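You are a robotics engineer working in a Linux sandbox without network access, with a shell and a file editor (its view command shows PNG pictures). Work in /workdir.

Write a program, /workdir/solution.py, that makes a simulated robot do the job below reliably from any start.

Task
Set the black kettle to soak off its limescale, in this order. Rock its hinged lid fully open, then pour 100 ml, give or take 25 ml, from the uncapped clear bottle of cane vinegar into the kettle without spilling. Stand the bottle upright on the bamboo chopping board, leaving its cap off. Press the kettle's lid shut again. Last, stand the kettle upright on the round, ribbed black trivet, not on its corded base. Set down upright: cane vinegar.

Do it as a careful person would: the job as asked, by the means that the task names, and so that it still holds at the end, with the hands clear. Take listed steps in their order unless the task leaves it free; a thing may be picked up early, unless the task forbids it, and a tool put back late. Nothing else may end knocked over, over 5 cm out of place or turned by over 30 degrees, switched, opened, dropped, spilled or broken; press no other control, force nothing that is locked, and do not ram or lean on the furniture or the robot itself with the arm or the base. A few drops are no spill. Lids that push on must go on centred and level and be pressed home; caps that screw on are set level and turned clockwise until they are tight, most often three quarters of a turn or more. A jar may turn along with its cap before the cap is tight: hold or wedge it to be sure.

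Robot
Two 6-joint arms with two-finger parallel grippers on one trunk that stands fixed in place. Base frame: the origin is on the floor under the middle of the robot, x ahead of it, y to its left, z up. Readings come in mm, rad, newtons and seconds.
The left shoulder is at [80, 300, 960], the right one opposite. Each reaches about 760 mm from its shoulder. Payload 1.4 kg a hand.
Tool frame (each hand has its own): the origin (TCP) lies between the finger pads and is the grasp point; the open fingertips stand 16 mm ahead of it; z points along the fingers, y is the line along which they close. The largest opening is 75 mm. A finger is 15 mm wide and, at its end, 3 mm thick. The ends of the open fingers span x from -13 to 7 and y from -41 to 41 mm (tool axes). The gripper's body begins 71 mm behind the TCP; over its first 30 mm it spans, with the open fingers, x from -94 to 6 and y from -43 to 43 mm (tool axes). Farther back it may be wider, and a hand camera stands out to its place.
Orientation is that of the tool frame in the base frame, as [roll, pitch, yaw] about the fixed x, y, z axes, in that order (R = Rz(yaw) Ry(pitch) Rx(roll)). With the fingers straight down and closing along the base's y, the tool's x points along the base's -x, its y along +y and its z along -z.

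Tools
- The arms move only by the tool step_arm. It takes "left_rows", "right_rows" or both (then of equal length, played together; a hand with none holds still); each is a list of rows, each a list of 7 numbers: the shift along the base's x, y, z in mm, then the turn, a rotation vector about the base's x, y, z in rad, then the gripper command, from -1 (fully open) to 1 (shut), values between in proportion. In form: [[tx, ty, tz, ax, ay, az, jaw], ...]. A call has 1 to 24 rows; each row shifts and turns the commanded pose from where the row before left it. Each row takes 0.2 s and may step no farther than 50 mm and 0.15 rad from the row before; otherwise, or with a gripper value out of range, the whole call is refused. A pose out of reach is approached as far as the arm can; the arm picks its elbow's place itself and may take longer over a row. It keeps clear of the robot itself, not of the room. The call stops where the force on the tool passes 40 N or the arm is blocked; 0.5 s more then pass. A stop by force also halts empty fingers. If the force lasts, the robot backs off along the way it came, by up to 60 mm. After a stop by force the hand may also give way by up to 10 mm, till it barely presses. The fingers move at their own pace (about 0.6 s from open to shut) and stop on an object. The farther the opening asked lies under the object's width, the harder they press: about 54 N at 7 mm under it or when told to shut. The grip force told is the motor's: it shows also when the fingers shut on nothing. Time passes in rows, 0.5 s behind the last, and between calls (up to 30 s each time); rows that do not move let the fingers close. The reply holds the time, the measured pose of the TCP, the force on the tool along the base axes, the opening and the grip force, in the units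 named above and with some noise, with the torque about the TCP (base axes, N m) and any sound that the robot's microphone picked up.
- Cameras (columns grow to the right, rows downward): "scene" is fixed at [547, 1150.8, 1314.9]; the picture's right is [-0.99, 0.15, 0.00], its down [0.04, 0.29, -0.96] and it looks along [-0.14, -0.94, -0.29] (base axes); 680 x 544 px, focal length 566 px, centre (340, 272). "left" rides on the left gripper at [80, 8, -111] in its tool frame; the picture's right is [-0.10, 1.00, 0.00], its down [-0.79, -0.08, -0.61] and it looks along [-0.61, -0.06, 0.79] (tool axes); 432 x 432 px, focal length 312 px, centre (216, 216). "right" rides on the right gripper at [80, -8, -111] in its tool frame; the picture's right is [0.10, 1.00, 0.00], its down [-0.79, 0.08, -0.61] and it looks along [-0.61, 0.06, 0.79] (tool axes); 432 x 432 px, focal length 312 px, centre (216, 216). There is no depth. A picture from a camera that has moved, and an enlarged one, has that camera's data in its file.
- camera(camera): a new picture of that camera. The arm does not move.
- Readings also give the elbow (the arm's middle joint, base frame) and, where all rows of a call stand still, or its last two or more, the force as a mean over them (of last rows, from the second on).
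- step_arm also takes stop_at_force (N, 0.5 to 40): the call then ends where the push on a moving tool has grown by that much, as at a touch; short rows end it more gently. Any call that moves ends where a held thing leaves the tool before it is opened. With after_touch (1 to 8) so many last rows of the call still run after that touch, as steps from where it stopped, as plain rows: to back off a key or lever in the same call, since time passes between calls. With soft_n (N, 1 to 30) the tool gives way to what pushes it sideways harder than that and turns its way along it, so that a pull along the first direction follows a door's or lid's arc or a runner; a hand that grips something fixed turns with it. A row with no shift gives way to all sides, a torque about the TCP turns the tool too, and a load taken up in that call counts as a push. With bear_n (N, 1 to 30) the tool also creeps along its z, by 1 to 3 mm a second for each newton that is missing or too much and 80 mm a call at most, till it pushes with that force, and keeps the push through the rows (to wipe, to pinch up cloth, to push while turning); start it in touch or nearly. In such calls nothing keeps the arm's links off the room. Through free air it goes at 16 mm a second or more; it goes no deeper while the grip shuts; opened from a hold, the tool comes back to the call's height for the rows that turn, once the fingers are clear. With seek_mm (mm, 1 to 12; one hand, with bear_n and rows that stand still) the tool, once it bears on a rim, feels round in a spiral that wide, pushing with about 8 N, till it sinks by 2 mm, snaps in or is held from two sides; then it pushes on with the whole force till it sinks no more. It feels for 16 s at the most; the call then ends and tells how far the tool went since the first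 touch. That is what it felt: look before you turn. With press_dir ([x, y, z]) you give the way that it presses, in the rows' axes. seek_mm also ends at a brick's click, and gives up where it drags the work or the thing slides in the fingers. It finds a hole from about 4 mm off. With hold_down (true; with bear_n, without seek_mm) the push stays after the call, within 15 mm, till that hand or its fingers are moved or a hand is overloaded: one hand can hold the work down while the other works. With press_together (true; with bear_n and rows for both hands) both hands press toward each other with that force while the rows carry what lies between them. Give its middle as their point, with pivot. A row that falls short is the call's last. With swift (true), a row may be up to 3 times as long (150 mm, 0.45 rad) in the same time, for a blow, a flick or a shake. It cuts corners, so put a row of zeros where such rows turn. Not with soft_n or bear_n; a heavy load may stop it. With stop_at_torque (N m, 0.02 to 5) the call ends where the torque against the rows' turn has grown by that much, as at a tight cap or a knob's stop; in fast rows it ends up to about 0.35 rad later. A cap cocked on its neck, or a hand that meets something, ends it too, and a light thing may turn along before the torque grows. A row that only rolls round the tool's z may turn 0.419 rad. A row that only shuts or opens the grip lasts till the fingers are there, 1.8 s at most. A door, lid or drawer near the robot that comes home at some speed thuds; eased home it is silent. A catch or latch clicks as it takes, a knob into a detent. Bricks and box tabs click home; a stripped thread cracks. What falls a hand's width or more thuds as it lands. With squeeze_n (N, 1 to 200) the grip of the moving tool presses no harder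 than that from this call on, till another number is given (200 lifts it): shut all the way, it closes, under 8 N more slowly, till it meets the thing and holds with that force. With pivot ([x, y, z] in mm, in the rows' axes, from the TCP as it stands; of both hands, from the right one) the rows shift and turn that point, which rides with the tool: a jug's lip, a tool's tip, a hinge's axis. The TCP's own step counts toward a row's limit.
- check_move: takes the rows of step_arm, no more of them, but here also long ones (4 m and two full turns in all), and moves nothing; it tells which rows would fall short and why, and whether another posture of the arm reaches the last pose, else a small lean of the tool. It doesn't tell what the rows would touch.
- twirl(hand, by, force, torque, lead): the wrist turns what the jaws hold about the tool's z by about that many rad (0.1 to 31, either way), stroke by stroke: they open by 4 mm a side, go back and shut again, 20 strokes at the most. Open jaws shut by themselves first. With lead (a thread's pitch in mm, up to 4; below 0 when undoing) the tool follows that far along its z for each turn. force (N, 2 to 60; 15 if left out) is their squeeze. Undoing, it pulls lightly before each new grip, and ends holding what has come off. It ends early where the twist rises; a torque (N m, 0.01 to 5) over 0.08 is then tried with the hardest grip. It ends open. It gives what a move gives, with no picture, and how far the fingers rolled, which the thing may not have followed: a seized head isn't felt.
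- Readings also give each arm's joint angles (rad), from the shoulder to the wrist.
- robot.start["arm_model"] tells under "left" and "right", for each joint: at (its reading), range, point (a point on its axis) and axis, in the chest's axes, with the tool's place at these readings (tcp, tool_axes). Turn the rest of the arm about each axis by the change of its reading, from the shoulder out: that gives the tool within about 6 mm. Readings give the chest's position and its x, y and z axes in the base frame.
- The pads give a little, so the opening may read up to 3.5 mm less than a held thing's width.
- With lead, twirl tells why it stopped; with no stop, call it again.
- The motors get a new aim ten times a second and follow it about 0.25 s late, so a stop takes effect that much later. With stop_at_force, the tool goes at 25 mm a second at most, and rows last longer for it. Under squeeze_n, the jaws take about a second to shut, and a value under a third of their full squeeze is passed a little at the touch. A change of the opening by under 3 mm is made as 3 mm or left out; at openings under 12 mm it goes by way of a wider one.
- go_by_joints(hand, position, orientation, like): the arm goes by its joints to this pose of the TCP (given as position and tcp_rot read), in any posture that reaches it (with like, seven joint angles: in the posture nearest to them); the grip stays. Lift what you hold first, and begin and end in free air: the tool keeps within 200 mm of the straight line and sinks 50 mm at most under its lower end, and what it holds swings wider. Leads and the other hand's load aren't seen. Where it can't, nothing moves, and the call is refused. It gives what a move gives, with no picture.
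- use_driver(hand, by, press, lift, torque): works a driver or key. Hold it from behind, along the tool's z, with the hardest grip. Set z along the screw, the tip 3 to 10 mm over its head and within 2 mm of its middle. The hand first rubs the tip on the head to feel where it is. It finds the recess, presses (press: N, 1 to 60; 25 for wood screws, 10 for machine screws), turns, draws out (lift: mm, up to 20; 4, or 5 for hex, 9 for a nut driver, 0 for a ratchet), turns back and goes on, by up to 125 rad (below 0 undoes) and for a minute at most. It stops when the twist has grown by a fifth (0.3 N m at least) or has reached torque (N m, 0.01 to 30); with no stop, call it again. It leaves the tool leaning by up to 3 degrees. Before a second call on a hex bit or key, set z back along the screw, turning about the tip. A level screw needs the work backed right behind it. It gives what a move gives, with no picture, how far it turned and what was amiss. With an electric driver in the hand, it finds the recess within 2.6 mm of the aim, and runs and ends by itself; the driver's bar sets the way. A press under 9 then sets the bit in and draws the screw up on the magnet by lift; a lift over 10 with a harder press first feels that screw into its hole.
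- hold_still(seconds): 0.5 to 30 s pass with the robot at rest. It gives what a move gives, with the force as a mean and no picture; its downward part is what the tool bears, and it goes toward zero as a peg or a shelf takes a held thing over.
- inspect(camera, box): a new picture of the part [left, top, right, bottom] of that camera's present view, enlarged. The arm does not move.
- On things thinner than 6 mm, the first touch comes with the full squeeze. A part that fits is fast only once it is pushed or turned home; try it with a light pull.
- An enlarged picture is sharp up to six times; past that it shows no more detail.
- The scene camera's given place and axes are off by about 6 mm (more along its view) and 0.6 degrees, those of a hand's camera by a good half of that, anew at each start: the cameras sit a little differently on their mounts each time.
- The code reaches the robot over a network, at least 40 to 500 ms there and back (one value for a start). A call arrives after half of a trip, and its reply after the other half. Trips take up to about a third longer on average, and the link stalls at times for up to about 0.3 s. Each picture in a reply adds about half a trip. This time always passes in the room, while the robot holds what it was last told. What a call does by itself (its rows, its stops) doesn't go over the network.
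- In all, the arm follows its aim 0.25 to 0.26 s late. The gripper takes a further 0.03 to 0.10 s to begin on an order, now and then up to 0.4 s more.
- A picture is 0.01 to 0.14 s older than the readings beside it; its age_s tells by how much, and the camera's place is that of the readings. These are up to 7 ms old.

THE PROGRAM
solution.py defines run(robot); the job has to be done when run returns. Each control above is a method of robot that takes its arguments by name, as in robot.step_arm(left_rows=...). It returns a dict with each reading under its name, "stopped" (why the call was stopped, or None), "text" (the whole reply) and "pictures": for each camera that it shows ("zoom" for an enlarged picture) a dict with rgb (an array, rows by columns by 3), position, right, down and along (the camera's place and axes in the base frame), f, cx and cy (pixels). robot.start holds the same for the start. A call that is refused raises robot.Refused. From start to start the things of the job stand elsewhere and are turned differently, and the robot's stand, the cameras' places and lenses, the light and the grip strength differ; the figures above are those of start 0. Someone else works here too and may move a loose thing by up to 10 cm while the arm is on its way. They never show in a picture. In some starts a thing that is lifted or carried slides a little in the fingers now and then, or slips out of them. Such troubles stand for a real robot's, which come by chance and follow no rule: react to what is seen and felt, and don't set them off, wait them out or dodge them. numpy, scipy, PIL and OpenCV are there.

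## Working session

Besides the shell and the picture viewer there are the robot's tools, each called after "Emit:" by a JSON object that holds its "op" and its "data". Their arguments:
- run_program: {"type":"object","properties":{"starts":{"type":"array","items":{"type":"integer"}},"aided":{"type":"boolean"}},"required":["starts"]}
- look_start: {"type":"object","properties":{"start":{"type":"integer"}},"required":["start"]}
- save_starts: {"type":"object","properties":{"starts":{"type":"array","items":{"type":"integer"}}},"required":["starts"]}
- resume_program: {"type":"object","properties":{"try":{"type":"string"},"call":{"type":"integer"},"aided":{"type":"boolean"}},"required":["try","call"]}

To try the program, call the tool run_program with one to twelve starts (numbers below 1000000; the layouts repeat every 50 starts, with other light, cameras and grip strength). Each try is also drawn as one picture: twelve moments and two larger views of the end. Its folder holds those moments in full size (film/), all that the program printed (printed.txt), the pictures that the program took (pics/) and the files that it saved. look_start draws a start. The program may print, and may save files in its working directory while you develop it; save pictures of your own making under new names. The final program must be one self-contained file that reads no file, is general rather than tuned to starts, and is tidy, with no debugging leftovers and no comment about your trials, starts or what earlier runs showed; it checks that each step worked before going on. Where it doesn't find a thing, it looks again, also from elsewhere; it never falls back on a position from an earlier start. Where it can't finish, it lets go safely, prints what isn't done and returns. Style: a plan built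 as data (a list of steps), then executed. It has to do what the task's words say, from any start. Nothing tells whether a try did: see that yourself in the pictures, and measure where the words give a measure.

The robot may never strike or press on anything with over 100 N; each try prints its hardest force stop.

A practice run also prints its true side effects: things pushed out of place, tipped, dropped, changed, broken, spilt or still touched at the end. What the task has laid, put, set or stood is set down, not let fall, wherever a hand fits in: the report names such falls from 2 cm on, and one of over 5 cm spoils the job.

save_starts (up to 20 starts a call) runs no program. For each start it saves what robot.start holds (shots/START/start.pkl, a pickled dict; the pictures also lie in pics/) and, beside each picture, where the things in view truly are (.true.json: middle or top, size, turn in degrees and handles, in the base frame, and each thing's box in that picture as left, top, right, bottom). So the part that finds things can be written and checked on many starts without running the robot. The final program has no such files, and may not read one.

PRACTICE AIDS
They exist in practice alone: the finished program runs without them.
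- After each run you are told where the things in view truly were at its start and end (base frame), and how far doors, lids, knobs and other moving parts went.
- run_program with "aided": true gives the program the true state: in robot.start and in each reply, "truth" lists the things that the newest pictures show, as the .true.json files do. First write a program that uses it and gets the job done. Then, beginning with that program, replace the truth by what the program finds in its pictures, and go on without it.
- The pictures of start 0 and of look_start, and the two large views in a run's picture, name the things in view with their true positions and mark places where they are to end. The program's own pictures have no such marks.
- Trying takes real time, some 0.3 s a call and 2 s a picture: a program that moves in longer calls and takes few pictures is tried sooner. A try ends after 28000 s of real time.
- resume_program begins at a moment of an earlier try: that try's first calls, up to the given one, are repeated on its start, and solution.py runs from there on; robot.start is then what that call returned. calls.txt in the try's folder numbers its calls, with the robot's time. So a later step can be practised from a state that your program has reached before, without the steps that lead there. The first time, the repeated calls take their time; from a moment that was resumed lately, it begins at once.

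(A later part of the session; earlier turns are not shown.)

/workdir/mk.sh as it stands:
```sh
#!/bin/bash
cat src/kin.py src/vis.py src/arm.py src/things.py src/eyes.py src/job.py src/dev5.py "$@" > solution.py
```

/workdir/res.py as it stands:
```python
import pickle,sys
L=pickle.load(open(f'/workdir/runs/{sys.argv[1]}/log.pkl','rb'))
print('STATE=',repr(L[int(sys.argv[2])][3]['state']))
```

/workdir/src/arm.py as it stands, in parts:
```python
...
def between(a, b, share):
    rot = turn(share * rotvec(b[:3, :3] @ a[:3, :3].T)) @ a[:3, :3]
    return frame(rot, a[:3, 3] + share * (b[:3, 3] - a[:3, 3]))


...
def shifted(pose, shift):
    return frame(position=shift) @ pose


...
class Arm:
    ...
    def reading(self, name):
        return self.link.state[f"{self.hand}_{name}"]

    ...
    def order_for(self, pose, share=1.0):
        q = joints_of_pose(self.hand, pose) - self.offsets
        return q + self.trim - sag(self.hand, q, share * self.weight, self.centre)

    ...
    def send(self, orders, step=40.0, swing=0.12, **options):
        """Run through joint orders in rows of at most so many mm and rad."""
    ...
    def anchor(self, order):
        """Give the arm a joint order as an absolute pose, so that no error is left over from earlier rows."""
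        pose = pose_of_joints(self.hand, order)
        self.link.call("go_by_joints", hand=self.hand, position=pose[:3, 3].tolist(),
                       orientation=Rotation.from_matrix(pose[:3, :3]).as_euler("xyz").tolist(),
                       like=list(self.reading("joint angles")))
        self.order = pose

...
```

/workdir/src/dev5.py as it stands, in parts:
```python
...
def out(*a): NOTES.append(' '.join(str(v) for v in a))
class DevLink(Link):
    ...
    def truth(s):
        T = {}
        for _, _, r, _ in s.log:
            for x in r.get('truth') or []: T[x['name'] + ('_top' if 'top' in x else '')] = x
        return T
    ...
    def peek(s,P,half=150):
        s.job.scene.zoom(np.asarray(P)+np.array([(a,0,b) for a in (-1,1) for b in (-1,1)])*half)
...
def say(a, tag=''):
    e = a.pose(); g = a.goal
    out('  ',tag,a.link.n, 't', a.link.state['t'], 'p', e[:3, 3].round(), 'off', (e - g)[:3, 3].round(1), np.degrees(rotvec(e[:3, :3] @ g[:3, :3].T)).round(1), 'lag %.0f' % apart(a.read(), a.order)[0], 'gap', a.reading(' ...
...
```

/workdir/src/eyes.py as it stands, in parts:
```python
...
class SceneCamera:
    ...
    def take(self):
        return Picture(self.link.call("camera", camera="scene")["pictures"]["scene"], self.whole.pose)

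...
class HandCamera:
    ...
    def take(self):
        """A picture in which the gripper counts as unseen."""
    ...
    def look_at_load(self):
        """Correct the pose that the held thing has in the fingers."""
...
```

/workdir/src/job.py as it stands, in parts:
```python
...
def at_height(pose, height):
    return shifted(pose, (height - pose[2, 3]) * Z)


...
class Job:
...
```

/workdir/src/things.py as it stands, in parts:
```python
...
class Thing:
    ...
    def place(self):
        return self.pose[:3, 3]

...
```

View /workdir/v/a.png

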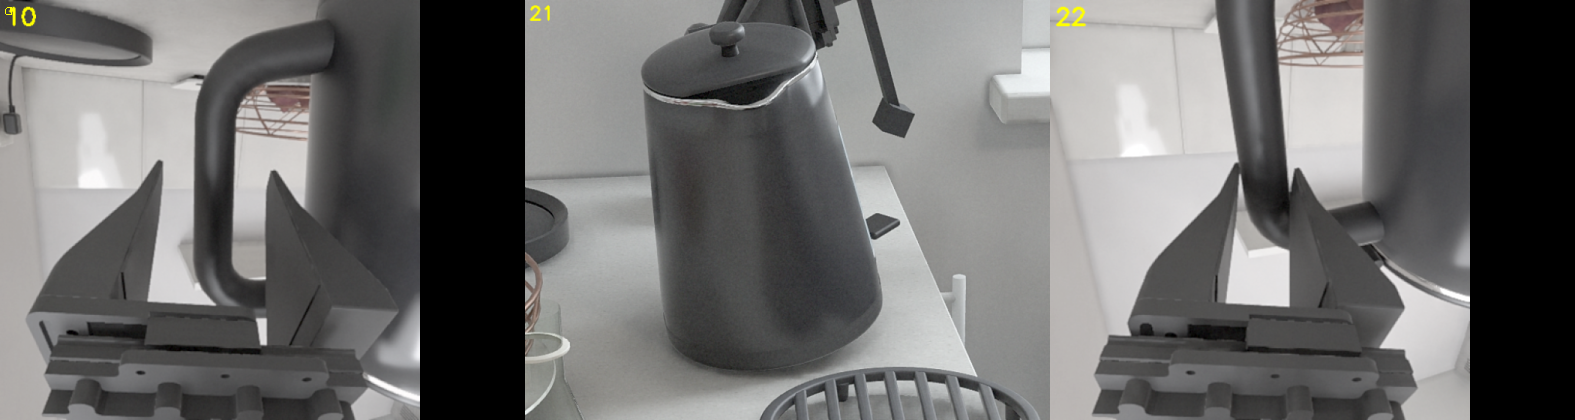

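```bash
cd /workdir && python3 res.py 030_start53 243 > cmd.py; cat >> cmd.py <<'E'
STEPS=(9,10)
def haul(self,arm,end):
    start=arm.goal
    def rep(tag):
        say(arm,tag); T=self.link.truth()['kettle']; out('     true',T['centre'],T['tilt'],self.link.state.get('stopped'),arm.reading('force'))
    self.eyes[arm].take()
    for share,h in ((0.3,0),(0.6,0),(0.9,0),(1,10),(1,25),(1,40),(1,55),(1,55),(1,55)):
        arm.goal=shifted(start,h*Z); arm.anchor(arm.order_for(arm.goal,share)); rep('lift %s %s'%(share,h))
    self.link.peek(self.kettle.place()+80*Z,150); self.eyes[arm].look_at_load()
    over=[between(arm.goal,at_height(end,arm.goal[2,3]),t) for t in np.linspace(0,1,9)[1:]]
    arm.goal=end; arm.send([*map(arm.order_for,over),arm.order_for(end),arm.order_for(end,0.0)],49,0.148,stop_at_force=40); rep('down')
Job.haul=haul
E
./mk.sh cmd.py
```

```text
(no output)
```

Emit:
{"op": "resume_program", "data": {"try": "030_start53", "call": 243, "aided": true}}

```text
start 53: the program ran to its end; ended at 436 s after 25 calls; force stops 0; side effects: none; picture: runs/039_start53/film.png
truly, at the start (base frame, mm): kettle lid middle [490.0, -139.0, 1099.0], turned to -0.0 degrees (shut 0.0, open 82.0); cane vinegar bottle middle [615.0, 121.0, 1001.0], turned 74.0 degrees; kettle middle [518.0, -139.0, 998.0], turned 2.0 degrees; chopping board top [560.0, 520.0, 918.0], turned -90.0 degrees; trivet top [446.0, 89.0, 918.0], turned 87.0 degrees; bottle cap middle [500.0, 240.0, 909.0], turned -90.0 degrees; mug middle [480.0, -410.0, 947.0], turned -150.0 degrees; trivet middle [446.0, 89.0, 909.0], turned 87.0 degrees; spotted baking dish middle [500.0, 550.0, 939.0], turned -105.0 degrees; browned chicken drumstick middle [530.0, 514.0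, 947.0], turned -90.0 degrees; bamboo chopping board middle [565.0, 519.0, 914.0], turned -92.0 degrees; browned chicken thigh middle [484.0, 590.0, 946.0], turned -90.0 degrees; crockery cupboard door middle [405.0, 337.0, 510.0], turned to 0.0 degrees (shut 0.0, open 94.0); kettle base middle [749.0, -337.0, 911.0], turned 180.0 degrees
truly, at the end (base frame, mm): kettle lid middle [461.0, 90.0, 1117.0], turned to -0.0 degrees (shut 0.0, open 82.0); cane vinegar bottle middle [671.0, 370.0, 1019.0], turned 98.0 degrees; kettle middle [471.0, 64.0, 1016.0], turned -69.0 degrees; chopping board top [560.0, 520.0, 918.0], turned -90.0 degrees; mug middle [480.0, -410.0, 947.0], turned -150.0 degrees; kettle switch middle [389.0, 7.0, 940.0], turned to 0.0 degrees (shut 0.0, open 14.0)
truly, parts that move: kettle lid turns from 0 (shut) to 82 (open) degrees: -0 at the start, -0 to 82 on the way, -0 at the end; crockery cupboard door turns from 0 (shut) to 94 (open) degrees: 0 at the start, 0 to 0 on the way, 0 at the end; kettle switch turns from 0 (shut) to 14 (open) degrees: 0 at the start, 0 to 0 on the way, 0 at the end
```

```bash
cd /workdir && cut -c1-130 runs/039_start53/notes.txt; ls runs/039_start53/*.jpg
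```

```text
   look 2 kettle share 0.99 x [-0.1  0.1 -0.2 -0.1  0.   0.4 -0.4  0.1 -0.1  0. ] err [-1.  7.] tilt 0 yaw 1 lid -0/-0.0
   look 5 kettle share 0.99 x [-0.1 -0.  -0.1 -0.  -0.2  0.1 -0.   0.2  0.1  0. ] err [-1.  8.] tilt 0 yaw 1 lid -0/-0.0
   pinch 7 t 403.3 p [ 515. -230. 1000.] off [ 1.1 -1.1  0.3] [-2.3 -0.3  0.4] lag 5 gap 22.0 ofs [-0.2  0.9 -1.3  1.7  1.2  1.7]
   unmoved 8 trivet ('0.91', array([ 0., -0.,  0.]))
   lift 0.3 0 10 t 404.4 p [ 515. -230. 1001.] off [ 1.3 -0.9  1.8] [-2.  -0.5  0.5] lag 38 gap 22.0 ofs [-0.2  0.9 -1.3  1.7  1.2
     true [491.0, -145.0, 998.0] 1 None [-3.7, -1.2, -2.4]
   lift 0.6 0 11 t 405.2 p [ 516. -230. 1002.] off [ 1.7 -0.5  2.6] [-1.5 -0.6  0.1] lag 72 gap 22.0 ofs [-0.2  0.9 -1.3  1.7  1.2
     true [491.0, -144.0, 999.0] 1 None [-2.4, -1.1, -3.1]
   lift 0.9 0 12 t 406.0 p [ 516. -228. 1003.] off [1.8 1.5 4. ] [ 0.3 -0.5 -0.3] lag 105 gap 22.0 ofs [-0.2  0.9 -1.3  1.7  1.2  
     true [492.0, -143.0, 1002.0] 3 None [-5.4, -0.8, -11.3]
   lift 1 10 13 t 406.8 p [ 520. -225. 1014.] off [5.8 3.6 4.3] [ 1.1 -1.4 -0.2] lag 116 gap 22.0 ofs [-0.2  0.9 -1.3  1.7  1.2  1
     true [496.0, -140.0, 1012.0] 3 None [-1.6, 0.0, -15.2]
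   lift 1 25 14 t 407.6 p [ 521. -225. 1025.] off [7.2 3.9 0.8] [ 1.  -1.  -0.1] lag 120 gap 22.0 ofs [-0.2  0.9 -1.3  1.7  1.2  1
     true [498.0, -140.0, 1024.0] 3 None [-4.2, -0.1, -16.3]
   lift 1 40 15 t 408.4 p [ 522. -226. 1041.] off [7.6 3.  1.9] [ 1.  -1.  -0.2] lag 119 gap 22.0 ofs [-0.2  0.9 -1.3  1.7  1.2  1
     true [498.0, -140.0, 1039.0] 3 None [-0.4, -0.1, -15.8]
   lift 1 55 16 t 409.3 p [ 522. -225. 1056.] off [8.3 4.  1.4] [ 1.  -1.3 -0.1] lag 119 gap 22.0 ofs [-0.2  0.9 -1.3  1.7  1.2  1
     true [499.0, -140.0, 1054.0] 3 None [1.1, 0.7, -14.8]
   lift 1 55 17 t 410.1 p [ 522. -225. 1056.] off [8.4 4.  1.4] [ 1.  -1.4 -0.1] lag 119 gap 22.0 ofs [-0.2  0.9 -1.3  1.7  1.2  1
     true [499.0, -140.0, 1054.0] 3 None [1.0, -0.3, -14.3]
   lift 1 55 18 t 410.8 p [ 522. -225. 1056.] off [8.4 4.  1.5] [ 1.  -1.4 -0.1] lag 119 gap 22.0 ofs [-0.2  0.9 -1.3  1.7  1.2  1
     true [499.0, -140.0, 1054.0] 3 None [0.4, -0.1, -13.6]
   seat 20 share 0.88 [-1.2 -0.1  2.5] [-0.2  2.4  0.4]
  slow 21 step_arm 13 19 s real 427.5 sim
   down 21 t 427.5 p [ 511.  -17. 1018.] off [-1.8  3.   0.6] [-1.8 -0.9  0.7] lag 5 gap 22.0 ofs [-0.2  0.9 -1.3  1.7  1.2  1.7]
     true [471.0, 63.0, 1016.0] 1 None [-1.5, 0.3, 1.3]
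   look 24 kettle share 0.99 x [-0.3 -0.   0.1  0.1 -0.1  0.4 -0.2  0.7  0.2  0. ] err [-3.  9.] tilt 0 yaw 1 lid -0/-0.0
MARK 25 t 436.1 kettle_to_trivet
runs/039_start53/o002_kettle.jpg
runs/039_start53/o005_kettle.jpg
runs/039_start53/o008_trivet.jpg
runs/039_start53/o020_kettle.jpg
runs/039_start53/o024_kettle.jpg
```

```bash
cd /workdir && wc -l src/*.py && cat mk.sh && cat src/job.py
```

```text
   232 src/arm.py
    69 src/dev.py
    54 src/dev2.py
    72 src/dev3.py
    76 src/dev4.py
    98 src/dev5.py
   274 src/eyes.py
   587 src/job.py
    46 src/kettle.py
    84 src/kin.py
   169 src/things.py
   202 src/vis.py
  1963 total
#!/bin/bash
cat src/kin.py src/vis.py src/arm.py src/things.py src/eyes.py src/job.py src/dev5.py "$@" > solution.py


# ---------------------------------------------------------------- the job

REST = {"left": frame(aim(70, 46), (125, 478, 1200)), "right": frame(aim(0, 46), (250, -300, 1200))}
LOOKOUTS = {"left": [frame(aim(-30, 60), (265, 182, 1190)), frame(aim(5, 60), (295, 320, 1190))],
            "right": [frame(aim(20, 60), (282, -219, 1190))]}
CLUTTER, CARRY = 100.0, 30.0
NECK, BELLY, HANDLE_GRIP = 178.0, 88.0, np.array([125.0, 0, 102])
KETTLE_WEIGHT, BOTTLE_WEIGHT, NEWTONS_PER_ML = 11.8, 0.15, 0.0097
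WANTED_ML, LEEWAY_ML = 100.0, 25.0
# How much (ml) the bottle's shape keeps back at each tilt (degrees).
TILTS = np.array([70.0, 74, 77, 80, 83, 86, 88, 90, 92, 94, 96])
KEPT_ML = np.array([349.0, 328, 302, 261, 207, 151, 114, 79, 48, 22, 7])


def ranked(*choices):
    """All combinations of some lists of choices, those from the fronts of the lists first."""
    combinations = sorted(itertools.product(*map(enumerate, choices)), key=lambda c: sum(rank for rank, _ in c))
    return [[value for _, value in combination] for combination in combinations]


def choose(arm, path_of, options, posts, least, fingers=True):
    """The first path that the arm can follow at some distance from the posts."""
    for option in options:
        path = path_of(*option)
        if all(arm.room(pose) > 0.03 for pose in path) and all(arm.clear(pose, posts, fingers) > least for pose in path):
            return path
    raise Trouble(f"the {arm.hand} arm has no clear way")


def grip_at(point, yaw, pitch, depth=0.0):
    rot = aim(yaw, pitch)
    return frame(rot, point + depth * rot[:, 2])


def riding(pose, start, end):
    """Where a pose goes that is fixed to something which moves from start to end."""
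    return end @ np.linalg.inv(start) @ pose


def at_height(pose, height):
    return shifted(pose, (height - pose[2, 3]) * Z)


def tilt_of(pose):
    return np.degrees(np.arccos(np.clip(pose[2, 2], -1, 1)))


def tilt_keeping(content):
    return np.interp(-content, -KEPT_ML, TILTS)


def aside(a, b):
    """The distance between two places, seen from above."""
    return np.linalg.norm(a[:2] - b[:2])


class Job:
    def __init__(self, link):
        self.link, self.scene = link, SceneCamera(link)
        self.left, self.right = Arm(link, "left"), Arm(link, "right")
        self.eyes = {arm: HandCamera(link, arm) for arm in (self.right, self.left)}
        self.kettle, self.bottle, self.trivet = Kettle(), Bottle(), Trivet()
        self.things = [self.kettle, self.bottle, self.trivet]
        self.sightings, self.alarms, self.spot = {}, 0, None
        self.scale, self.tare, self.full, self.content, self.lags = None, None, None, 220.0, [2.0]

    # ---- getting about and looking

    def posts(self, clutter=25.0, without=None):
        known = [thing for thing in self.things if thing.pose is not None and thing is not without]
        return np.vstack([counter_post(clutter)] + [thing.posts() for thing in known])

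    def level_at(self, place):
        """The height of what a thing stands on at a place."""
        on_trivet = self.trivet.pose is not None and aside(place, self.trivet.place()) < 85
        on_board = self.spot is not None and aside(place, self.spot) < 85
        return COUNTER + LEDGE * (on_trivet or on_board)

    def rest(self, arm):
        if apart(arm.goal, REST[arm.hand])[0] > 40:
            arm.travel(REST[arm.hand], self.posts(CLUTTER))

    def get_ready(self):
        for arm, eye in self.eyes.items():
            arm.follow([shifted(arm.goal, X * min(0.0, 245 - arm.goal[0, 3]))])
            arm.travel(frame(aim(0, 46), (250, BASE[arm.hand][1], 1200)), self.posts(0))
            eye.calibrate()
            self.rest(arm)

    def from_lookouts(self, arm, seek):
        """The first thing that seek makes of a hand's pictures of the counter, or None."""
        found = None
        for pose in LOOKOUTS[arm.hand]:
            arm.travel(pose, self.posts(CLUTTER))
            found = seek(self.eyes[arm].take())
            if found is not None:
                break
        self.rest(arm)
        return found

    def survey(self):
        """Find every thing: with the scene camera or, where that fails, with the hands' cameras."""
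        self.sightings = {}
        for thing in self.things:
            if thing is self.trivet and self.kettle.place()[2] > COUNTER:
                continue
            found = self.sightings[thing] = self.scene.find(thing)
            for arm in self.eyes:
                found = found or self.from_lookouts(arm, lambda p: recognise(search(p, thing), lambda _: p, SHAKY))
            if not found:
                raise Trouble(f"the {thing.name} is not to be seen")
            found.stand(COUNTER if thing is self.trivet else self.level_at(found.place()))
            self.scene.calibrate([sighting for sighting in self.sightings.values() if sighting])
            thing.pose, thing.lid, thing.doubt = found.pose, found.lid, 12.0 if self.sightings[thing] else 25.0
        for thing, sighting in self.sightings.items():
            thing.pose = (sighting or thing).pose
        self.link.note("survey", [t for t in self.sightings.values() if t])

    def covering(self, thing):
        """The parts of the arms and of the other things, which may hide some of a thing from the scene camera."""
        left_out = [thing] + [arm.load.thing for arm in self.eyes if arm.load]
        standing = [other.parts(*other.seen_from(np.eye(4))) for other in (self.kettle, self.bottle) if other not in left_out]
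        return sum(standing + [arm.parts() for arm in self.eyes], [])

    def check_unmoved(self, thing):
        """Make sure with the scene camera that nobody has moved a thing since it was last sighted."""
        sighting = self.alarms < 3 and self.sightings.get(thing)
        if sighting and self.scene.shift_since(sighting, self.covering(thing)) > 18:
            self.alarms += 1
            raise Trouble(f"the {thing.name} is not where it was last seen")

    def view(self, arm, thing, distance, elevation):
        """Look at the whole of a thing with a hand's camera."""
        target = thing.centre()

        def path_of(round_by, lower, farther):
            yaw, down = arm.radial(target) + round_by, elevation - lower
            eye = target - (distance + farther) * aim(yaw, down)[:, 2]
            return [frame(aim(yaw, down + 38), eye) @ frame(position=-self.eyes[arm].mount[:3, 3])]

        options = ranked((0, 10, -10, 20, -20), (0, 6, -6, 12, -12, 18), (0, 30, -30, 60, 90, 130))
        arm.travel(choose(arm, path_of, options, self.posts(60), 30)[0], self.posts(CLUTTER))
        if thing.has_front and thing.doubt:
            self.eyes[arm].find_front(thing)
        self.eyes[arm].look(thing, max(thing.doubt, 12.0), 0.15)

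    def make_sure_of(self, *things):
        for thing in things:
            if thing.doubt:
                self.view(self.right, thing, 335, 30 if thing is self.trivet else 25)

    # ---- taking hold and letting go

    def reach(self, arm, thing, grip, stops, jaw=-1.0):
        """Bring the open fingers to a grip, looking at the thing from each stop (distance back, rise) on the way."""
        relative = np.linalg.inv(thing.pose) @ grip
        arm.jaw = jaw
        for k, stop in enumerate(stops):
            pose = drawn_back(thing.pose @ relative, *stop)
            if k:
                arm.way_out = (jaw, *stops[0])
                arm.follow([pose], 15)
            else:
                arm.travel(pose, self.posts(CLUTTER))
            arm.settle(2.0 if k else 5.0)
            self.eyes[arm].look(thing, 4.0 if k else 7.0, 0.03)
        arm.follow([thing.pose @ relative], 10)
        arm.settle(1.2)

    def pinch(self, arm, squeeze, least, most):
        gap = arm.grip(1, squeeze_n=squeeze)
        self.link.note("pinch", arm)
        if not least < gap < most:
            raise Trouble(f"the {arm.hand} fingers closed to {gap:.0f} mm")

    def take_up(self, arm, thing, weight):
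        seat = np.linalg.inv(arm.goal) @ thing.pose
        arm.load = Load(thing, arm.goal, seat, arm.reading("finger_gap"))
        arm.weight, arm.centre = weight, carry(seat, 0.6 * thing.middle * Z)

    def holds(self, arm):
        return abs(arm.reading("finger_gap") - arm.load.gap) < 6

    def let_go(self, arm):
        """Open the fingers and draw them back the way they came."""
        if arm.load:
            thing = arm.load.thing
            thing.pose = arm.pose() @ arm.load.seat
            thing.stand(self.level_at(thing.place()))
        arm.load, arm.weight = None, 0.0
        if arm.way_out:
            jaw, back, rise = arm.way_out
            arm.grip(jaw)
            arm.goal, arm.trim, arm.way_out = arm.pose(), np.zeros(6), None
            arm.follow([drawn_back(arm.goal, 0.4 * back, 0.5 * rise), drawn_back(arm.goal, back, rise)], 15)
        arm.jaw = -1.0

    def put_back(self, arm):
        if arm.load and self.holds(arm):
            move = self.haul if arm.load.thing is self.kettle else self.stand_bottle
            move(arm, arm.load.home)
            self.let_go(arm)

    def withdraw(self):
        """Put back what is held, let go, and take both hands out of the way."""
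        for arm in self.eyes:
            for action in (self.put_back, self.put_back, self.let_go, self.rest):
                with contextlib.suppress(Trouble):
                    action(arm)

    # ---- the kettle and its lid

    def kettle_errand(self):
        """The turn and the shift that would put the kettle close by the trivet, with its handle to the right."""
        away = self.kettle.place() - self.trivet.place()
        shift = away * (212 / np.linalg.norm(away) - 1)
        return wrap(np.radians(self.right.radial(self.kettle.place() + shift) - 98) - self.kettle.yaw()), shift

    def walk_kettle(self, angle, shift):
        """Turn the kettle by the knob of its shut lid. Twisting it to and fro lets it shift without tipping."""
        arm, kettle = self.right, self.kettle
        twists = int(np.clip(np.linalg.norm(shift) / 22 - abs(angle) + 0.6, 0, 4))
        shift = shift * min(1.0, 25 * (abs(angle) + twists) / np.linalg.norm(shift))

        def path_of(pitch, round_by, share):
            end = 1.04 * share * angle
            turns = np.array([0, end] + [end - np.copysign(0.5, angle), end] * twists)
            run = np.r_[0, np.cumsum(np.abs(np.diff(turns)))]
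            knob = carry(kettle.pose, KNOB)
            grip = grip_at(knob, arm.radial(knob) - np.degrees(turns.min() + turns.max()) / 2 + round_by, pitch, -5)
            marks = np.union1d(run, np.arange(0, run[-1], 0.1))[1:]
            steps = [np.r_[shift[:2] * share * mark / run[-1], np.interp(mark, run, turns)] for mark in marks]
            path = [riding(grip, kettle.pose, kettle.moved(step)) for step in steps]
            return [drawn_back(grip, 80, 25), grip, *path, drawn_back(path[-1], 80, 25)]

        options = [[*option, share] for share in (1, 0.7, 0.45)
                   for option in ranked((34, 38, 42, 30, 46), (0, 8, -8, 16, -16, 24, -24))]
        _, grip, *path, _ = choose(arm, path_of, options, self.posts(), 8, fingers=False)
        planned = kettle.pose
        self.reach(arm, kettle, grip, [(80, 25), (12, 8)])
        self.pinch(arm, 200, 17, 28)
        self.take_up(arm, kettle, 0.0)
        try:
            arm.follow([riding(pose, planned, kettle.pose) for pose in path], 12, 0.07)
        finally:
            self.let_go(arm)
        self.eyes[arm].look(kettle, 8.0, 0.12)

    def turn_kettle(self):
        """Leave the kettle so that the right hand can work its lid and its handle."""
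        self.make_sure_of(self.trivet, self.kettle)
        for _ in range(7):
            angle, shift = self.kettle_errand()
            self.link.note("errand", angle, shift)
            if abs(angle) < 0.17 and np.linalg.norm(shift) < 16:
                return
            self.walk_kettle(angle / np.ceil(abs(angle) / 1.3), shift)
        raise Trouble("the kettle does not turn")

    def swing_lid(self, angle):
        """Take the lid by its knob and lead it round its hinge."""
        arm, kettle = self.right, self.kettle
        self.make_sure_of(kettle)

        def path_of(pitch, round_by):
            grip = grip_at(KNOB, 90 + round_by, pitch, -4)
            count = int(abs(angle - kettle.lid) / 0.07) + 2
            path = [kettle.pose @ lid_frame(a) @ grip for a in np.linspace(kettle.lid, angle, count)]
            return [drawn_back(path[0], 80, 25), *path, drawn_back(path[-1], 80, 25)]

        options = ranked((30, 34, 26, 38, 42), (0, 8, -8, 16, -16, 24, -24))
        posts = np.vstack([self.posts(without=kettle), kettle.at(kettle.pose).posts()])
        _, grip, *path, _ = choose(arm, path_of, options, posts, 5, fingers=False)
        planned = kettle.pose
        self.reach(arm, kettle, grip, [(80, 15), (15, 0)] if kettle.lid > 0.5 else [(80, 25), (12, 8)])
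        self.pinch(arm, 25, 8, 28)
        arm.follow([riding(pose, planned, kettle.pose) for pose in path], 8, 0.07)
        kettle.lid = np.clip(angle, 0, LID_OPEN)

    def open_lid(self):
        if self.kettle.lid < 0.2:
            self.turn_kettle()
        self.swing_lid(LID_OPEN + 0.07)
        self.let_go(self.right)
        self.eyes[self.right].look(self.kettle, 6.0, 0.05, 0.1)
        if self.kettle.lid < LID_OPEN - 0.1:
            raise Trouble("the lid is not fully open")

    def shut_lid(self):
        arm = self.right
        self.view(arm, self.kettle, 360, 20)
        self.swing_lid(0.0)
        shut = arm.goal
        arm.follow([shifted(shut, -35 * Z)], 8)
        arm.follow([shut], 15)
        self.let_go(arm)
        self.eyes[arm].look(self.kettle, 6.0, 0.05, 0.1)
        if self.kettle.lid > 0.06:
            raise Trouble("the lid is not shut")

    def haul(self, arm, end):
        """Lift the kettle, bring it over and ease it down. The soft arm lags too far under this weight to pause
        in the air, so it is all one slow call."""
        start = arm.goal
        height = max(start[2, 3], end[2, 3]) + CARRY
        over = [between(at_height(start, height), at_height(end, height), t) for t in np.linspace(0, 1, 9)]
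        arm.goal = end
        arm.send([arm.order_for(start), *map(arm.order_for, over), arm.order_for(end), arm.order_for(end, 0.0)],
                 49, 0.148, stop_at_force=40)
        self.link.note("down", arm)
        if not self.holds(arm) or apart(arm.pose(), end)[0] > 30 or arm.pose()[2, 3] < end[2, 3] - 11:
            raise Trouble("the kettle has not come down where it should")

    def kettle_to_trivet(self):
        arm, kettle = self.right, self.kettle
        self.make_sure_of(self.trivet, kettle)
        target = self.trivet.landing()
        if aside(kettle.place(), target) < 25:
            return

        def path_of(pitch, round_by, spin):
            grip = kettle.pose @ grip_at(HANDLE_GRIP, 90 + round_by, pitch, 8)
            down = riding(grip, kettle.pose, nudged(kettle.pose, np.r_[target - kettle.place(), 0, 0, np.radians(spin)]))
            return [drawn_back(grip, 80, 15), grip, shifted(grip, 130 * Z), shifted(down, 130 * Z), down,
                    drawn_back(down, 80, 15)]

        turning = arm.radial(target) - arm.radial(kettle.place())
        options = ranked((20, 24, 28), (0, -6, 6), turning + np.array([-10, 0, -25, 15]))
        _, grip, _, _, down, _ = choose(arm, path_of, options, self.posts(10, kettle), 15)
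        end = riding(kettle.pose, grip, down)
        self.reach(arm, kettle, grip, [(80, 15), (40, 5)], -0.4)
        self.pinch(arm, 200, 15, 30)
        self.take_up(arm, kettle, KETTLE_WEIGHT)
        self.check_unmoved(self.trivet)
        self.haul(arm, end @ np.linalg.inv(arm.load.seat))
        self.let_go(arm)
        self.eyes[arm].look(kettle, 8.0)
        self.rest(arm)
        if aside(kettle.place(), target) > 25:
            raise Trouble("the kettle is off the middle of the trivet")

    # ---- the bottle

    def check_seat(self, arm, most):
        """Make sure that the bottle is in the fingers and has slid no more than so many mm."""
        if not self.holds(arm):
            raise Trouble("the bottle has slipped from the fingers")
        self.eyes[arm].look_at_load()
        if apart(arm.load.home @ arm.load.seat, self.bottle.pose)[0] > most:
            raise Trouble("the bottle has slid in the fingers")

    def lift_bottle(self, arm, height):
        self.take_up(arm, self.bottle, BOTTLE_WEIGHT + NEWTONS_PER_ML * self.content)
        arm.send([arm.order_for(arm.goal, share) for share in (0.25, 0.5, 0.75, 1)], 10, 0.04)
        arm.follow([shifted(arm.goal, height * Z)], 8)
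        arm.settle(4.0, 2)

    def stand_bottle(self, arm, end, stand=None):
        """Bring the bottle to where the tool's pose would stand it, and lower it till it rests there."""
        foot = riding(self.bottle.pose, arm.load.home, end)[:3, 3]
        end = shifted(end, foot - (end @ arm.load.seat)[:3, 3])
        height = end[2, 3] + COUNTER + LEDGE + CARRY - foot[2]
        arm.follow([at_height(arm.goal, max(height, arm.goal[2, 3])), at_height(end, height)], 18)
        arm.settle(5.0, 2)
        if stand:
            self.check_unmoved(stand)
        arm.follow([shifted(end, 10 * Z)], 6)
        heights = [np.inf, arm.pose()[2, 3]]
        for rise in range(6, -50, -4):
            arm.follow([shifted(end, rise * Z)], 2)
            heights.append(arm.pose()[2, 3])
            self.link.note("sink", rise, heights[-2] - heights[-1], (arm.pose() @ arm.load.seat)[2, 3] - foot[2])
            if heights[-3] - heights[-1] < 2.8:
                break
        self.link.note("down", arm)
        if (arm.pose() @ arm.load.seat)[2, 3] > foot[2] + 15:
            raise Trouble("something is under the bottle")

    def release_bottle(self, arm):
        self.let_go(arm)
        self.eyes[arm].look(self.bottle, 10.0)
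        self.rest(arm)

    def carry_bottle(self, target, stand=None):
        """With the left hand, take the bottle by its neck and stand it at a place."""
        arm, bottle = self.left, self.bottle
        self.rest(self.right)
        self.view(arm, bottle, 290, 15)
        neck, height = bottle.place() + NECK * Z, COUNTER + LEDGE + CARRY + NECK

        def path_of(pitch, round_by):
            grip = grip_at(neck, arm.radial(neck) + round_by, pitch)
            end = grip_at(target + NECK * Z, arm.radial(target) + round_by, pitch)
            over = [between(at_height(grip, height), at_height(end, height), t) for t in (0, 0.5, 1)]
            return [drawn_back(grip, 90, 15), grip, *over, end, drawn_back(end, 90, 15)]

        options = ranked((12, 8, 16, 4, 20, 0, 25, -4, 30, -8), (0, 10, -10, 20, -20))
        _, grip, *_, end, _ = choose(arm, path_of, options, self.posts(20, bottle), 15)
        self.reach(arm, bottle, grip, [(90, 15), (30, 0)])
        self.pinch(arm, 30, 20, 32)
        self.lift_bottle(arm, height - neck[2])
        self.check_seat(arm, 10)
        self.stand_bottle(arm, end, stand)
        self.release_bottle(arm)
        if aside(bottle.place(), target) > 30:
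            raise Trouble("the bottle does not stand where it should")

    def bottle_to_trivet(self):
        self.make_sure_of(self.trivet)
        if aside(self.bottle.place(), self.trivet.landing()) > 30:
            self.carry_bottle(self.trivet.landing(), self.trivet)

    def bottle_to_board(self):
        if self.spot is None:
            self.spot = free_spot(self.scene.take(), self.trivet.place())
        if self.spot is None:
            self.spot = self.from_lookouts(self.left, lambda picture: free_spot(picture, self.trivet.place()))
        if self.spot is None:
            raise Trouble("no free place on the chopping board is to be seen")
        self.link.note("spot", self.spot)
        if aside(self.bottle.place(), self.spot) > 30:
            self.carry_bottle(self.spot)

    # ---- weighing and pouring

    def belly_grip(self, foot):
        arm = self.right

        def path_of(pitch, round_by):
            grip = grip_at(foot + BELLY * Z, arm.radial(foot) + round_by, pitch, 2)
            return [drawn_back(grip, 100, 15), grip, shifted(grip, 90 * Z)]

        options = ranked((18, 21, 24, 27, 30), (0, -8, 8, -16, 16, -24, 24))
        return choose(arm, path_of, options, self.posts(18, self.bottle), 12)[1]

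    def weigh(self):
        """The load on the right hand (N, but for a constant), from how far its soft joints give.
        Coming to the same place from above and from below cancels their friction."""
        arm = self.right
        arm.trim = np.zeros(6)
        arm.follow([self.scale], 20)
        order, dither, gives = arm.order_for(self.scale), np.array([0, 0.03, 0.03, 0.06, 0, 0]), []
        arm.anchor(order)
        for side in [-1] + [1, -1] * 4:
            arm.send([order + side * share * dither for share in (0.6, 1, 0.75, 0.5, 0.25, 0, 0)], 49, 0.148)
            gives.append(arm.joints() - order)
        per_newton = sag("right", joints_of_pose("right", self.scale), 1.0, np.zeros(3))
        trust = STIFFNESS * per_newton * (0, 1, 1, 1, 0, 0)
        self.link.note("weigh", np.array(gives[1:]), per_newton, trust)
        return np.mean(gives[1:], 0) @ trust / (per_newton @ trust)

    def weigh_empty_hand(self):
        self.make_sure_of(self.trivet)
        self.scale = shifted(self.belly_grip(self.trivet.landing()), 55 * Z)
        self.right.travel(self.scale, self.posts(CLUTTER))
        self.tare = self.weigh()

    def weigh_bottle(self):
        """How much is in the held bottle (ml)."""
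        weight = self.weigh() - self.tare
        self.check_seat(self.right, 22)
        self.right.weight = weight
        return (weight - BOTTLE_WEIGHT) / NEWTONS_PER_ML

    def pour_down_to(self, wish):
        """One go. The flow stops some degrees behind what the bottle's shape would say; weighing shows that lag."""
        reached = self.tip(tilt_keeping(wish) + np.mean(self.lags))
        weighed = self.weigh_bottle()
        self.lags.append(reached - tilt_keeping(weighed))
        by_shape = np.interp(reached - np.mean(self.lags), TILTS, KEPT_ML)
        self.content = (weighed + min(by_shape, self.content)) / 2
        self.link.note("poured", self.full, self.content, reached, self.lags[-1], weighed)

    def tip(self, tilt):
        """Tip the bottle over the kettle's mouth, let it run till it stops, and right it. Returns the tilt reached."""
        arm, kettle, seat = self.right, self.kettle, self.right.load.seat
        facing = np.arctan2(*self.scale[1::-1, 2])
        upright = turn(Z * (facing - np.arctan2(*arm.load.home[1::-1, 2]))) @ self.bottle.pose[:3, :3]

        def pose_at(degrees, yaw):
            a, along = np.radians(degrees), heading(yaw)
            rot = turn(along * a) @ turn(Z * (yaw - facing)) @ upright
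            height = max(60, 67 / np.tan(a) + 29 / np.sin(a) + 28)
            lip = kettle.place() + (RIM + height) * Z - 20 * np.cross(along, Z)
            return frame(rot, lip - rot @ (LIP * Z)) @ np.linalg.inv(seat)

        def path_of(round_by):
            poses = [pose_at(a, kettle.yaw() + np.radians(90 + round_by)) for a in (55, 62, 68, tilt - 6, tilt - 3, tilt)]
            return [at_height(between(self.scale, poses[0], 0.4), poses[0][2, 3]), *poses]

        options = ranked((0, 8, -8, 16, -16, 24, -24))
        *lead, nearer, near, last = choose(arm, path_of, options, self.posts(without=self.bottle), -3, fingers=False)
        try:
            arm.follow(lead, 20, 0.09)
            arm.settle(3.0)
            self.check_unmoved(kettle)
            arm.follow([nearer, near], 6, 0.012)
            behind = tilt - 3 - tilt_of(arm.pose() @ seat)
            axis = unit(np.cross(Z, (last @ seat)[:3, 2]))
            arm.follow([nudged(last, np.r_[0, 0, 0, axis * np.radians(behind)])], 4, 0.007)
            for _ in range(5):
                self.link.call("hold_still", seconds=1)
            self.link.note("tip", arm, seat, tilt)
            return tilt_of(arm.pose() @ seat)
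        finally:
            now = tilt_of(arm.pose() @ seat)
            arm.follow([pose for pose in lead[::-1] if tilt_of(pose @ seat) < now] + [self.scale], 20, 0.07)

    def pour(self):
        """Pour in two or three goes, weighing the bottle before and after each."""
        arm, kettle, bottle = self.right, self.kettle, self.bottle
        self.bottle_to_trivet()
        self.view(arm, kettle, 335, 25)
        if kettle.lid < LID_OPEN - 0.15:
            self.open_lid()
        self.sightings[kettle] = self.scene.confirm(kettle, self.covering(kettle), 40.0)
        self.view(arm, bottle, 290, 15)
        self.reach(arm, bottle, self.belly_grip(bottle.place()), [(100, 15), (50, 0)])
        self.pinch(arm, 28, 50, 61)
        self.lift_bottle(arm, 50)
        self.check_seat(arm, 12)
        self.content = (self.weigh_bottle() + self.weigh_bottle()) / 2
        self.full = self.full or self.content
        for _ in range(6):
            missing = WANTED_ML - (self.full - self.content)
            if missing < 12:
                break
            self.pour_down_to(self.content - (60 if missing > 85 else missing - 3))
        self.stand_bottle(arm, arm.load.home)
        self.release_bottle(arm)
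        poured = self.full - self.content
        if poured < WANTED_ML - LEEWAY_ML:
            raise Trouble(f"only {poured:.0f} ml have run out")
        print(f"Poured {poured:.0f} ml by weight" + ", which is too much" * bool(poured > WANTED_ML + LEEWAY_ML))

    def check_result(self):
        self.view(self.right, self.kettle, 335, 25)
        self.kettle_to_trivet()
        self.rest(self.right)
        if aside(self.bottle.place(), self.spot) > 50:
            self.bottle_to_board()
        elif self.bottle.doubt == 0 and not self.scene.confirm(self.bottle, [], 20.0):
            raise Trouble("the bottle is not where it was stood")


# ---------------------------------------------------------------- the plan

TRIES = 10
PLAN = [
    ("take the hands out of the view", Job.get_ready),
    ("find the kettle, the bottle and the trivet", Job.survey),
    ("turn the kettle so that its lid and handle are in reach", Job.turn_kettle),
    ("rock the lid fully open", Job.open_lid),
    ("weigh the empty pouring hand", Job.weigh_empty_hand),
    ("pass the bottle to the pouring hand by way of the trivet", Job.bottle_to_trivet),
    ("pour 100 ml of vinegar into the kettle", Job.pour),
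    ("stand the bottle on the chopping board", Job.bottle_to_board),
    ("press the lid shut", Job.shut_lid),
    ("stand the kettle on the trivet", Job.kettle_to_trivet),
    ("see that all stands where it should", Job.check_result),
]


def carry_out(job, words, step):
    """Try a step until its checks pass. After any trouble the hands withdraw and everything is looked at anew."""
    for attempt in range(TRIES):
        try:
            if attempt and step is not Job.survey:
                job.survey()
            step(job)
            return True
        except (Trouble, ValueError, IndexError, cv2.error) as trouble:
            print(f"Trouble with '{words}': {trouble}")
            job.link.note("trouble")
            job.withdraw()
    return False


def run(robot):
    job = Job(Link(robot))
    for number, (words, step) in enumerate(PLAN):
        if not carry_out(job, words, step):
            print("Not done: " + "; ".join(words for words, _ in PLAN[number:]))
            return
    print("Done")
```

```bash
cd /workdir && cat src/arm.py
```

```text
# ---------------------------------------------------------------- moving an arm

STIFFNESS = np.array([80.0, 80.0, 80.0, 10.0, 10.0, 10.0])
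SAFE_LOW = np.maximum(LOW + 0.01, [-9, -9, 0.42, -9, -9, -9])
SAFE_HIGH = HIGH - 0.01
FINGER_BALLS = np.array([[-3, 2, 8, 9], [-5, 4, -10, 11], [-14, 6, -35, 16], [-25, 6, -58, 20]], float)
HAND_BALLS = np.array([[-20, 24, -88, 27], [-20, -24, -88, 27], [-68, 24, -88, 27], [-68, -24, -88, 27],
                       [-44, 0, -135, 38], [-44, 0, -170, 42], [40, 0, -115, 18], [80, 0, -116, 28]], float)


class Trouble(Exception):
    """A step did not go as planned."""


class Link:
    """The robot's controls, with the newest readings kept at hand."""

    def __init__(self, robot):
        self.robot, self.start, self.state = robot, robot.start, robot.start

    def call(self, control, **arguments):
        try:
            reply = getattr(self.robot, control)(**arguments)
        except self.robot.Refused as refusal:
            with contextlib.suppress(self.robot.Refused):
                self.state = self.robot.hold_still(seconds=0.5)
            raise Trouble(f"{control} was refused: {refusal}") from refusal
        if "left_position" in reply:
            self.state = reply
        return reply


@dataclass
class Load:
    """A thing in the fingers: the tool's pose where it was taken, its own pose in the tool frame, the fingers' gap."""

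    thing: object
    home: np.ndarray
    seat: np.ndarray
    gap: float


def pose_of_joints(hand, q):
    return frame(*forward(hand, q)[::-1])


def joints_of_pose(hand, pose):
    return inverse(hand, pose[:3, 3], pose[:3, :3])[0]


def between(a, b, share):
    rot = turn(share * rotvec(b[:3, :3] @ a[:3, :3].T)) @ a[:3, :3]
    return frame(rot, a[:3, 3] + share * (b[:3, 3] - a[:3, 3]))


def apart(a, b):
    return np.linalg.norm(b[:3, 3] - a[:3, 3]), np.linalg.norm(rotvec(b[:3, :3] @ a[:3, :3].T))


def shifted(pose, shift):
    return frame(position=shift) @ pose


def drawn_back(pose, distance, rise=0.0):
    return shifted(pose, rise * Z - distance * unit(pose[:3, 2] * (1, 1, 0)))


def sag(hand, q, weight, centre):
    """How far each joint gives under a weight (N) that hangs at a point of the tool frame."""
    points, axes, tcp, rot = chain(hand, q)
    torque = (np.cross(tcp + rot @ centre - points, -weight * Z) * axes).sum(1) / 1000
    return torque / STIFFNESS


def counter_post(height):
    """The counter and what lies on it up to some height, as one very wide post."""
    return [[10300.0, 0.0, COUNTER + height, 10000.0]]


def arm_balls(hand, q, fingers=True):
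    """The centres and radii of balls that enclose the hand and the forearm."""
    points, _, tcp, rot = chain(hand, q)
    balls = HAND_BALLS
    if fingers:
        side = FINGER_BALLS + (0, 37.5, 0, 0)
        balls = np.vstack([balls, side, side * (1, -1, 1, 1)])
    forearm = [points[3] + share * (points[2] - points[3]) for share in (0, 0.3, 0.6, 1)]
    return np.vstack([tcp + balls[:, :3] @ rot.T, forearm]), np.r_[balls[:, 3], [42] * 4]


def clearance(hand, q, posts, fingers=True):
    """The distance between the arm and each of some upright posts (x, y, top, radius)."""
    centres, radii = arm_balls(hand, q, fingers)
    aside = np.linalg.norm(centres[:, None, :2] - posts[:, :2], axis=2) - posts[:, 3]
    above = centres[:, 2:] - posts[:, 2]
    distance = np.hypot(np.maximum(aside, 0), np.maximum(above, 0)) + np.minimum(np.maximum(aside, above), 0)
    return (distance - radii[:, None]).min(0)


class Arm:
    """One arm. Poses are true ones: 'offsets' is what the camera has shown the joints' readings to be off by."""

    def __init__(self, link, hand):
        self.link, self.hand = link, hand
        self.offsets, self.trim = np.zeros(6), np.zeros(6)
        self.load, self.weight, self.centre, self.way_out = None, 0.0, np.zeros(3), None
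        self.jaw, self.order = -1.0, self.read()
        self.goal = self.pose()

    def reading(self, name):
        return self.link.state[f"{self.hand}_{name}"]

    def read(self):
        return frame(Rotation.from_euler("xyz", self.reading("tcp_rot")).as_matrix(), self.reading("position"))

    def joints(self):
        return joints_of_pose(self.hand, self.read())

    def pose(self, change=0.0):
        return pose_of_joints(self.hand, self.joints() + self.offsets + change)

    def correct(self, change):
        self.goal = pose_of_joints(self.hand, joints_of_pose(self.hand, self.goal) + change)
        self.offsets = self.offsets + change

    def radial(self, point):
        return np.degrees(np.arctan2(*(point - BASE[self.hand])[1::-1]))

    def order_for(self, pose, share=1.0):
        q = joints_of_pose(self.hand, pose) - self.offsets
        return q + self.trim - sag(self.hand, q, share * self.weight, self.centre)

    def room(self, pose):
        """How far the joints stay from their limits at a pose (rad); below 0 it is out of reach."""
        q = joints_of_pose(self.hand, pose)
        if np.linalg.norm(forward(self.hand, q)[0] - pose[:3, 3]) > 0.5:
            return -1.0
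        return min((q - self.offsets - SAFE_LOW).min(), (SAFE_HIGH - q + self.offsets).min())

    def clear(self, pose, posts, fingers=True):
        return clearance(self.hand, joints_of_pose(self.hand, pose), posts, fingers).min()

    def parts(self):
        """Convex parts that enclose the arm and its load as they are now."""
        corners = np.vstack([ring(1.0, -0.6, 6), ring(1.0, 0.6, 6)])
        balls = [centre + radius * corners for centre, radius in zip(*arm_balls(self.hand, self.joints() + self.offsets))]
        return balls + (self.load.thing.parts(*[self.pose() @ self.load.seat] * 2) if self.load else [])

    def send(self, orders, step=40.0, swing=0.12, **options):
        """Run through joint orders in rows of at most so many mm and rad."""
        poses = [self.order]
        for q in orders:
            start, end = poses[-1], pose_of_joints(self.hand, np.clip(q, SAFE_LOW, SAFE_HIGH))
            length, angle = apart(start, end)
            count = max(1, int(np.ceil(max(length / step, angle / swing))))
            poses += [between(start, end, (k + 1) / count) for k in range(count)]
        rows = [[*(b - a)[:3, 3].tolist(), *rotvec(b[:3, :3] @ a[:3, :3].T).tolist(), self.jaw]
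                for a, b in zip(poses, poses[1:])]
        for first in range(0, len(rows), 24):
            try:
                reply = self.link.call("step_arm", **{f"{self.hand}_rows": rows[first:first + 24]}, **options)
            except Trouble:
                self.order = min(poses[first:first + 25], key=lambda pose: np.dot(apart(pose, self.read()), (1, 200)))
                self.goal = self.pose()
                raise
            self.order = poses[min(first + 24, len(rows))]
            if reply["stopped"] or "out of reach" in reply["text"]:
                self.order, self.goal, self.trim = self.read(), self.pose(), np.zeros(6)
                raise Trouble(f"the {self.hand} arm stopped: {reply['stopped'] or 'out of reach'}")

    def line(self, poses, step=40.0, swing=0.12):
        """Poses along straight lines from the present goal through the given ones."""
        path = [self.goal]
        for end in poses:
            length, angle = apart(path[-1], end)
            count = max(1, int(np.ceil(max(length / step, angle / swing))))
            path += [between(path[-1], end, (k + 1) / count) for k in range(count)]
        return path[1:]

    def follow(self, poses, step=30.0, swing=0.1, **options):
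        path = self.line(poses, step, swing)
        self.goal = path[-1]
        self.send([self.order_for(pose) for pose in path], min(49.0, 2 * step), min(0.148, 2 * swing), **options)

    def travel(self, pose, posts):
        """Go by the joints, on the shortest of a few routes that keeps clear of the posts."""
        def steps(stops):
            return [a + (b - a) * (k + 1) / count for a, b in zip(stops, stops[1:])
                    for count in [int(np.abs(b - a).max() / 0.08) + 1] for k in range(count)]

        def detours(q):
            stops = [q - (0, 0.2, 0, 0, 0, 0), q - (0, 0.45, 0, 0, 0, 0), np.r_[q[0], -0.45, 1.3, 1.4, 0, 0]]
            ahead = [(chain(self.hand, stop)[0][-1] - BASE[self.hand]) @ heading(stop[0]) for stop in stops]
            return [[]] + [[stop] for stop, wrist in zip(stops, ahead) if wrist > 30]

        start, end = joints_of_pose(self.hand, self.goal), joints_of_pose(self.hand, pose)
        routes = sorted((steps([start, *a, *b, end]) for a in detours(start) for b in detours(end)), key=len)
        first, last = (clearance(self.hand, q, posts) - 6 for q in (start, end))

        def spare(route):
            gain = 2.0 * np.arange(len(route))[:, None]
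            wanted = np.minimum(np.minimum(first + gain, last + gain[::-1]), 35)
            return (np.array([clearance(self.hand, q, posts) for q in route]) - wanted).min()

        route = next((route for route in routes if spare(route) >= 0), None) or max(routes, key=spare)
        self.link.note("route", self, route, spare(route), posts)
        self.goal, self.trim = pose, np.zeros(6)
        self.send([q - self.offsets for q in route], 49.0, 0.148)

    def settle(self, within=1.5, tries=3):
        """Take up what the soft joints are short of the goal."""
        for _ in range(tries):
            length, angle = apart(self.pose(), self.goal)
            if length < within and angle < within / 120:
                break
            self.trim = self.trim + 0.9 * (joints_of_pose(self.hand, self.goal) - self.offsets - self.joints())
            self.send([self.order_for(self.goal)], 12.0, 0.05)

    def anchor(self, order):
        """Give the arm a joint order as an absolute pose, so that no error is left over from earlier rows."""
        pose = pose_of_joints(self.hand, order)
        self.link.call("go_by_joints", hand=self.hand, position=pose[:3, 3].tolist(),
                       orientation=Rotation.from_matrix(pose[:3, :3]).as_euler("xyz").tolist(),
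                       like=list(self.reading("joint angles")))
        self.order = pose

    def grip(self, jaw, **options):
        self.jaw = float(jaw)
        self.link.call("step_arm", **{f"{self.hand}_rows": [[0.0] * 6 + [self.jaw]]}, **options)
        return self.reading("finger_gap")
```

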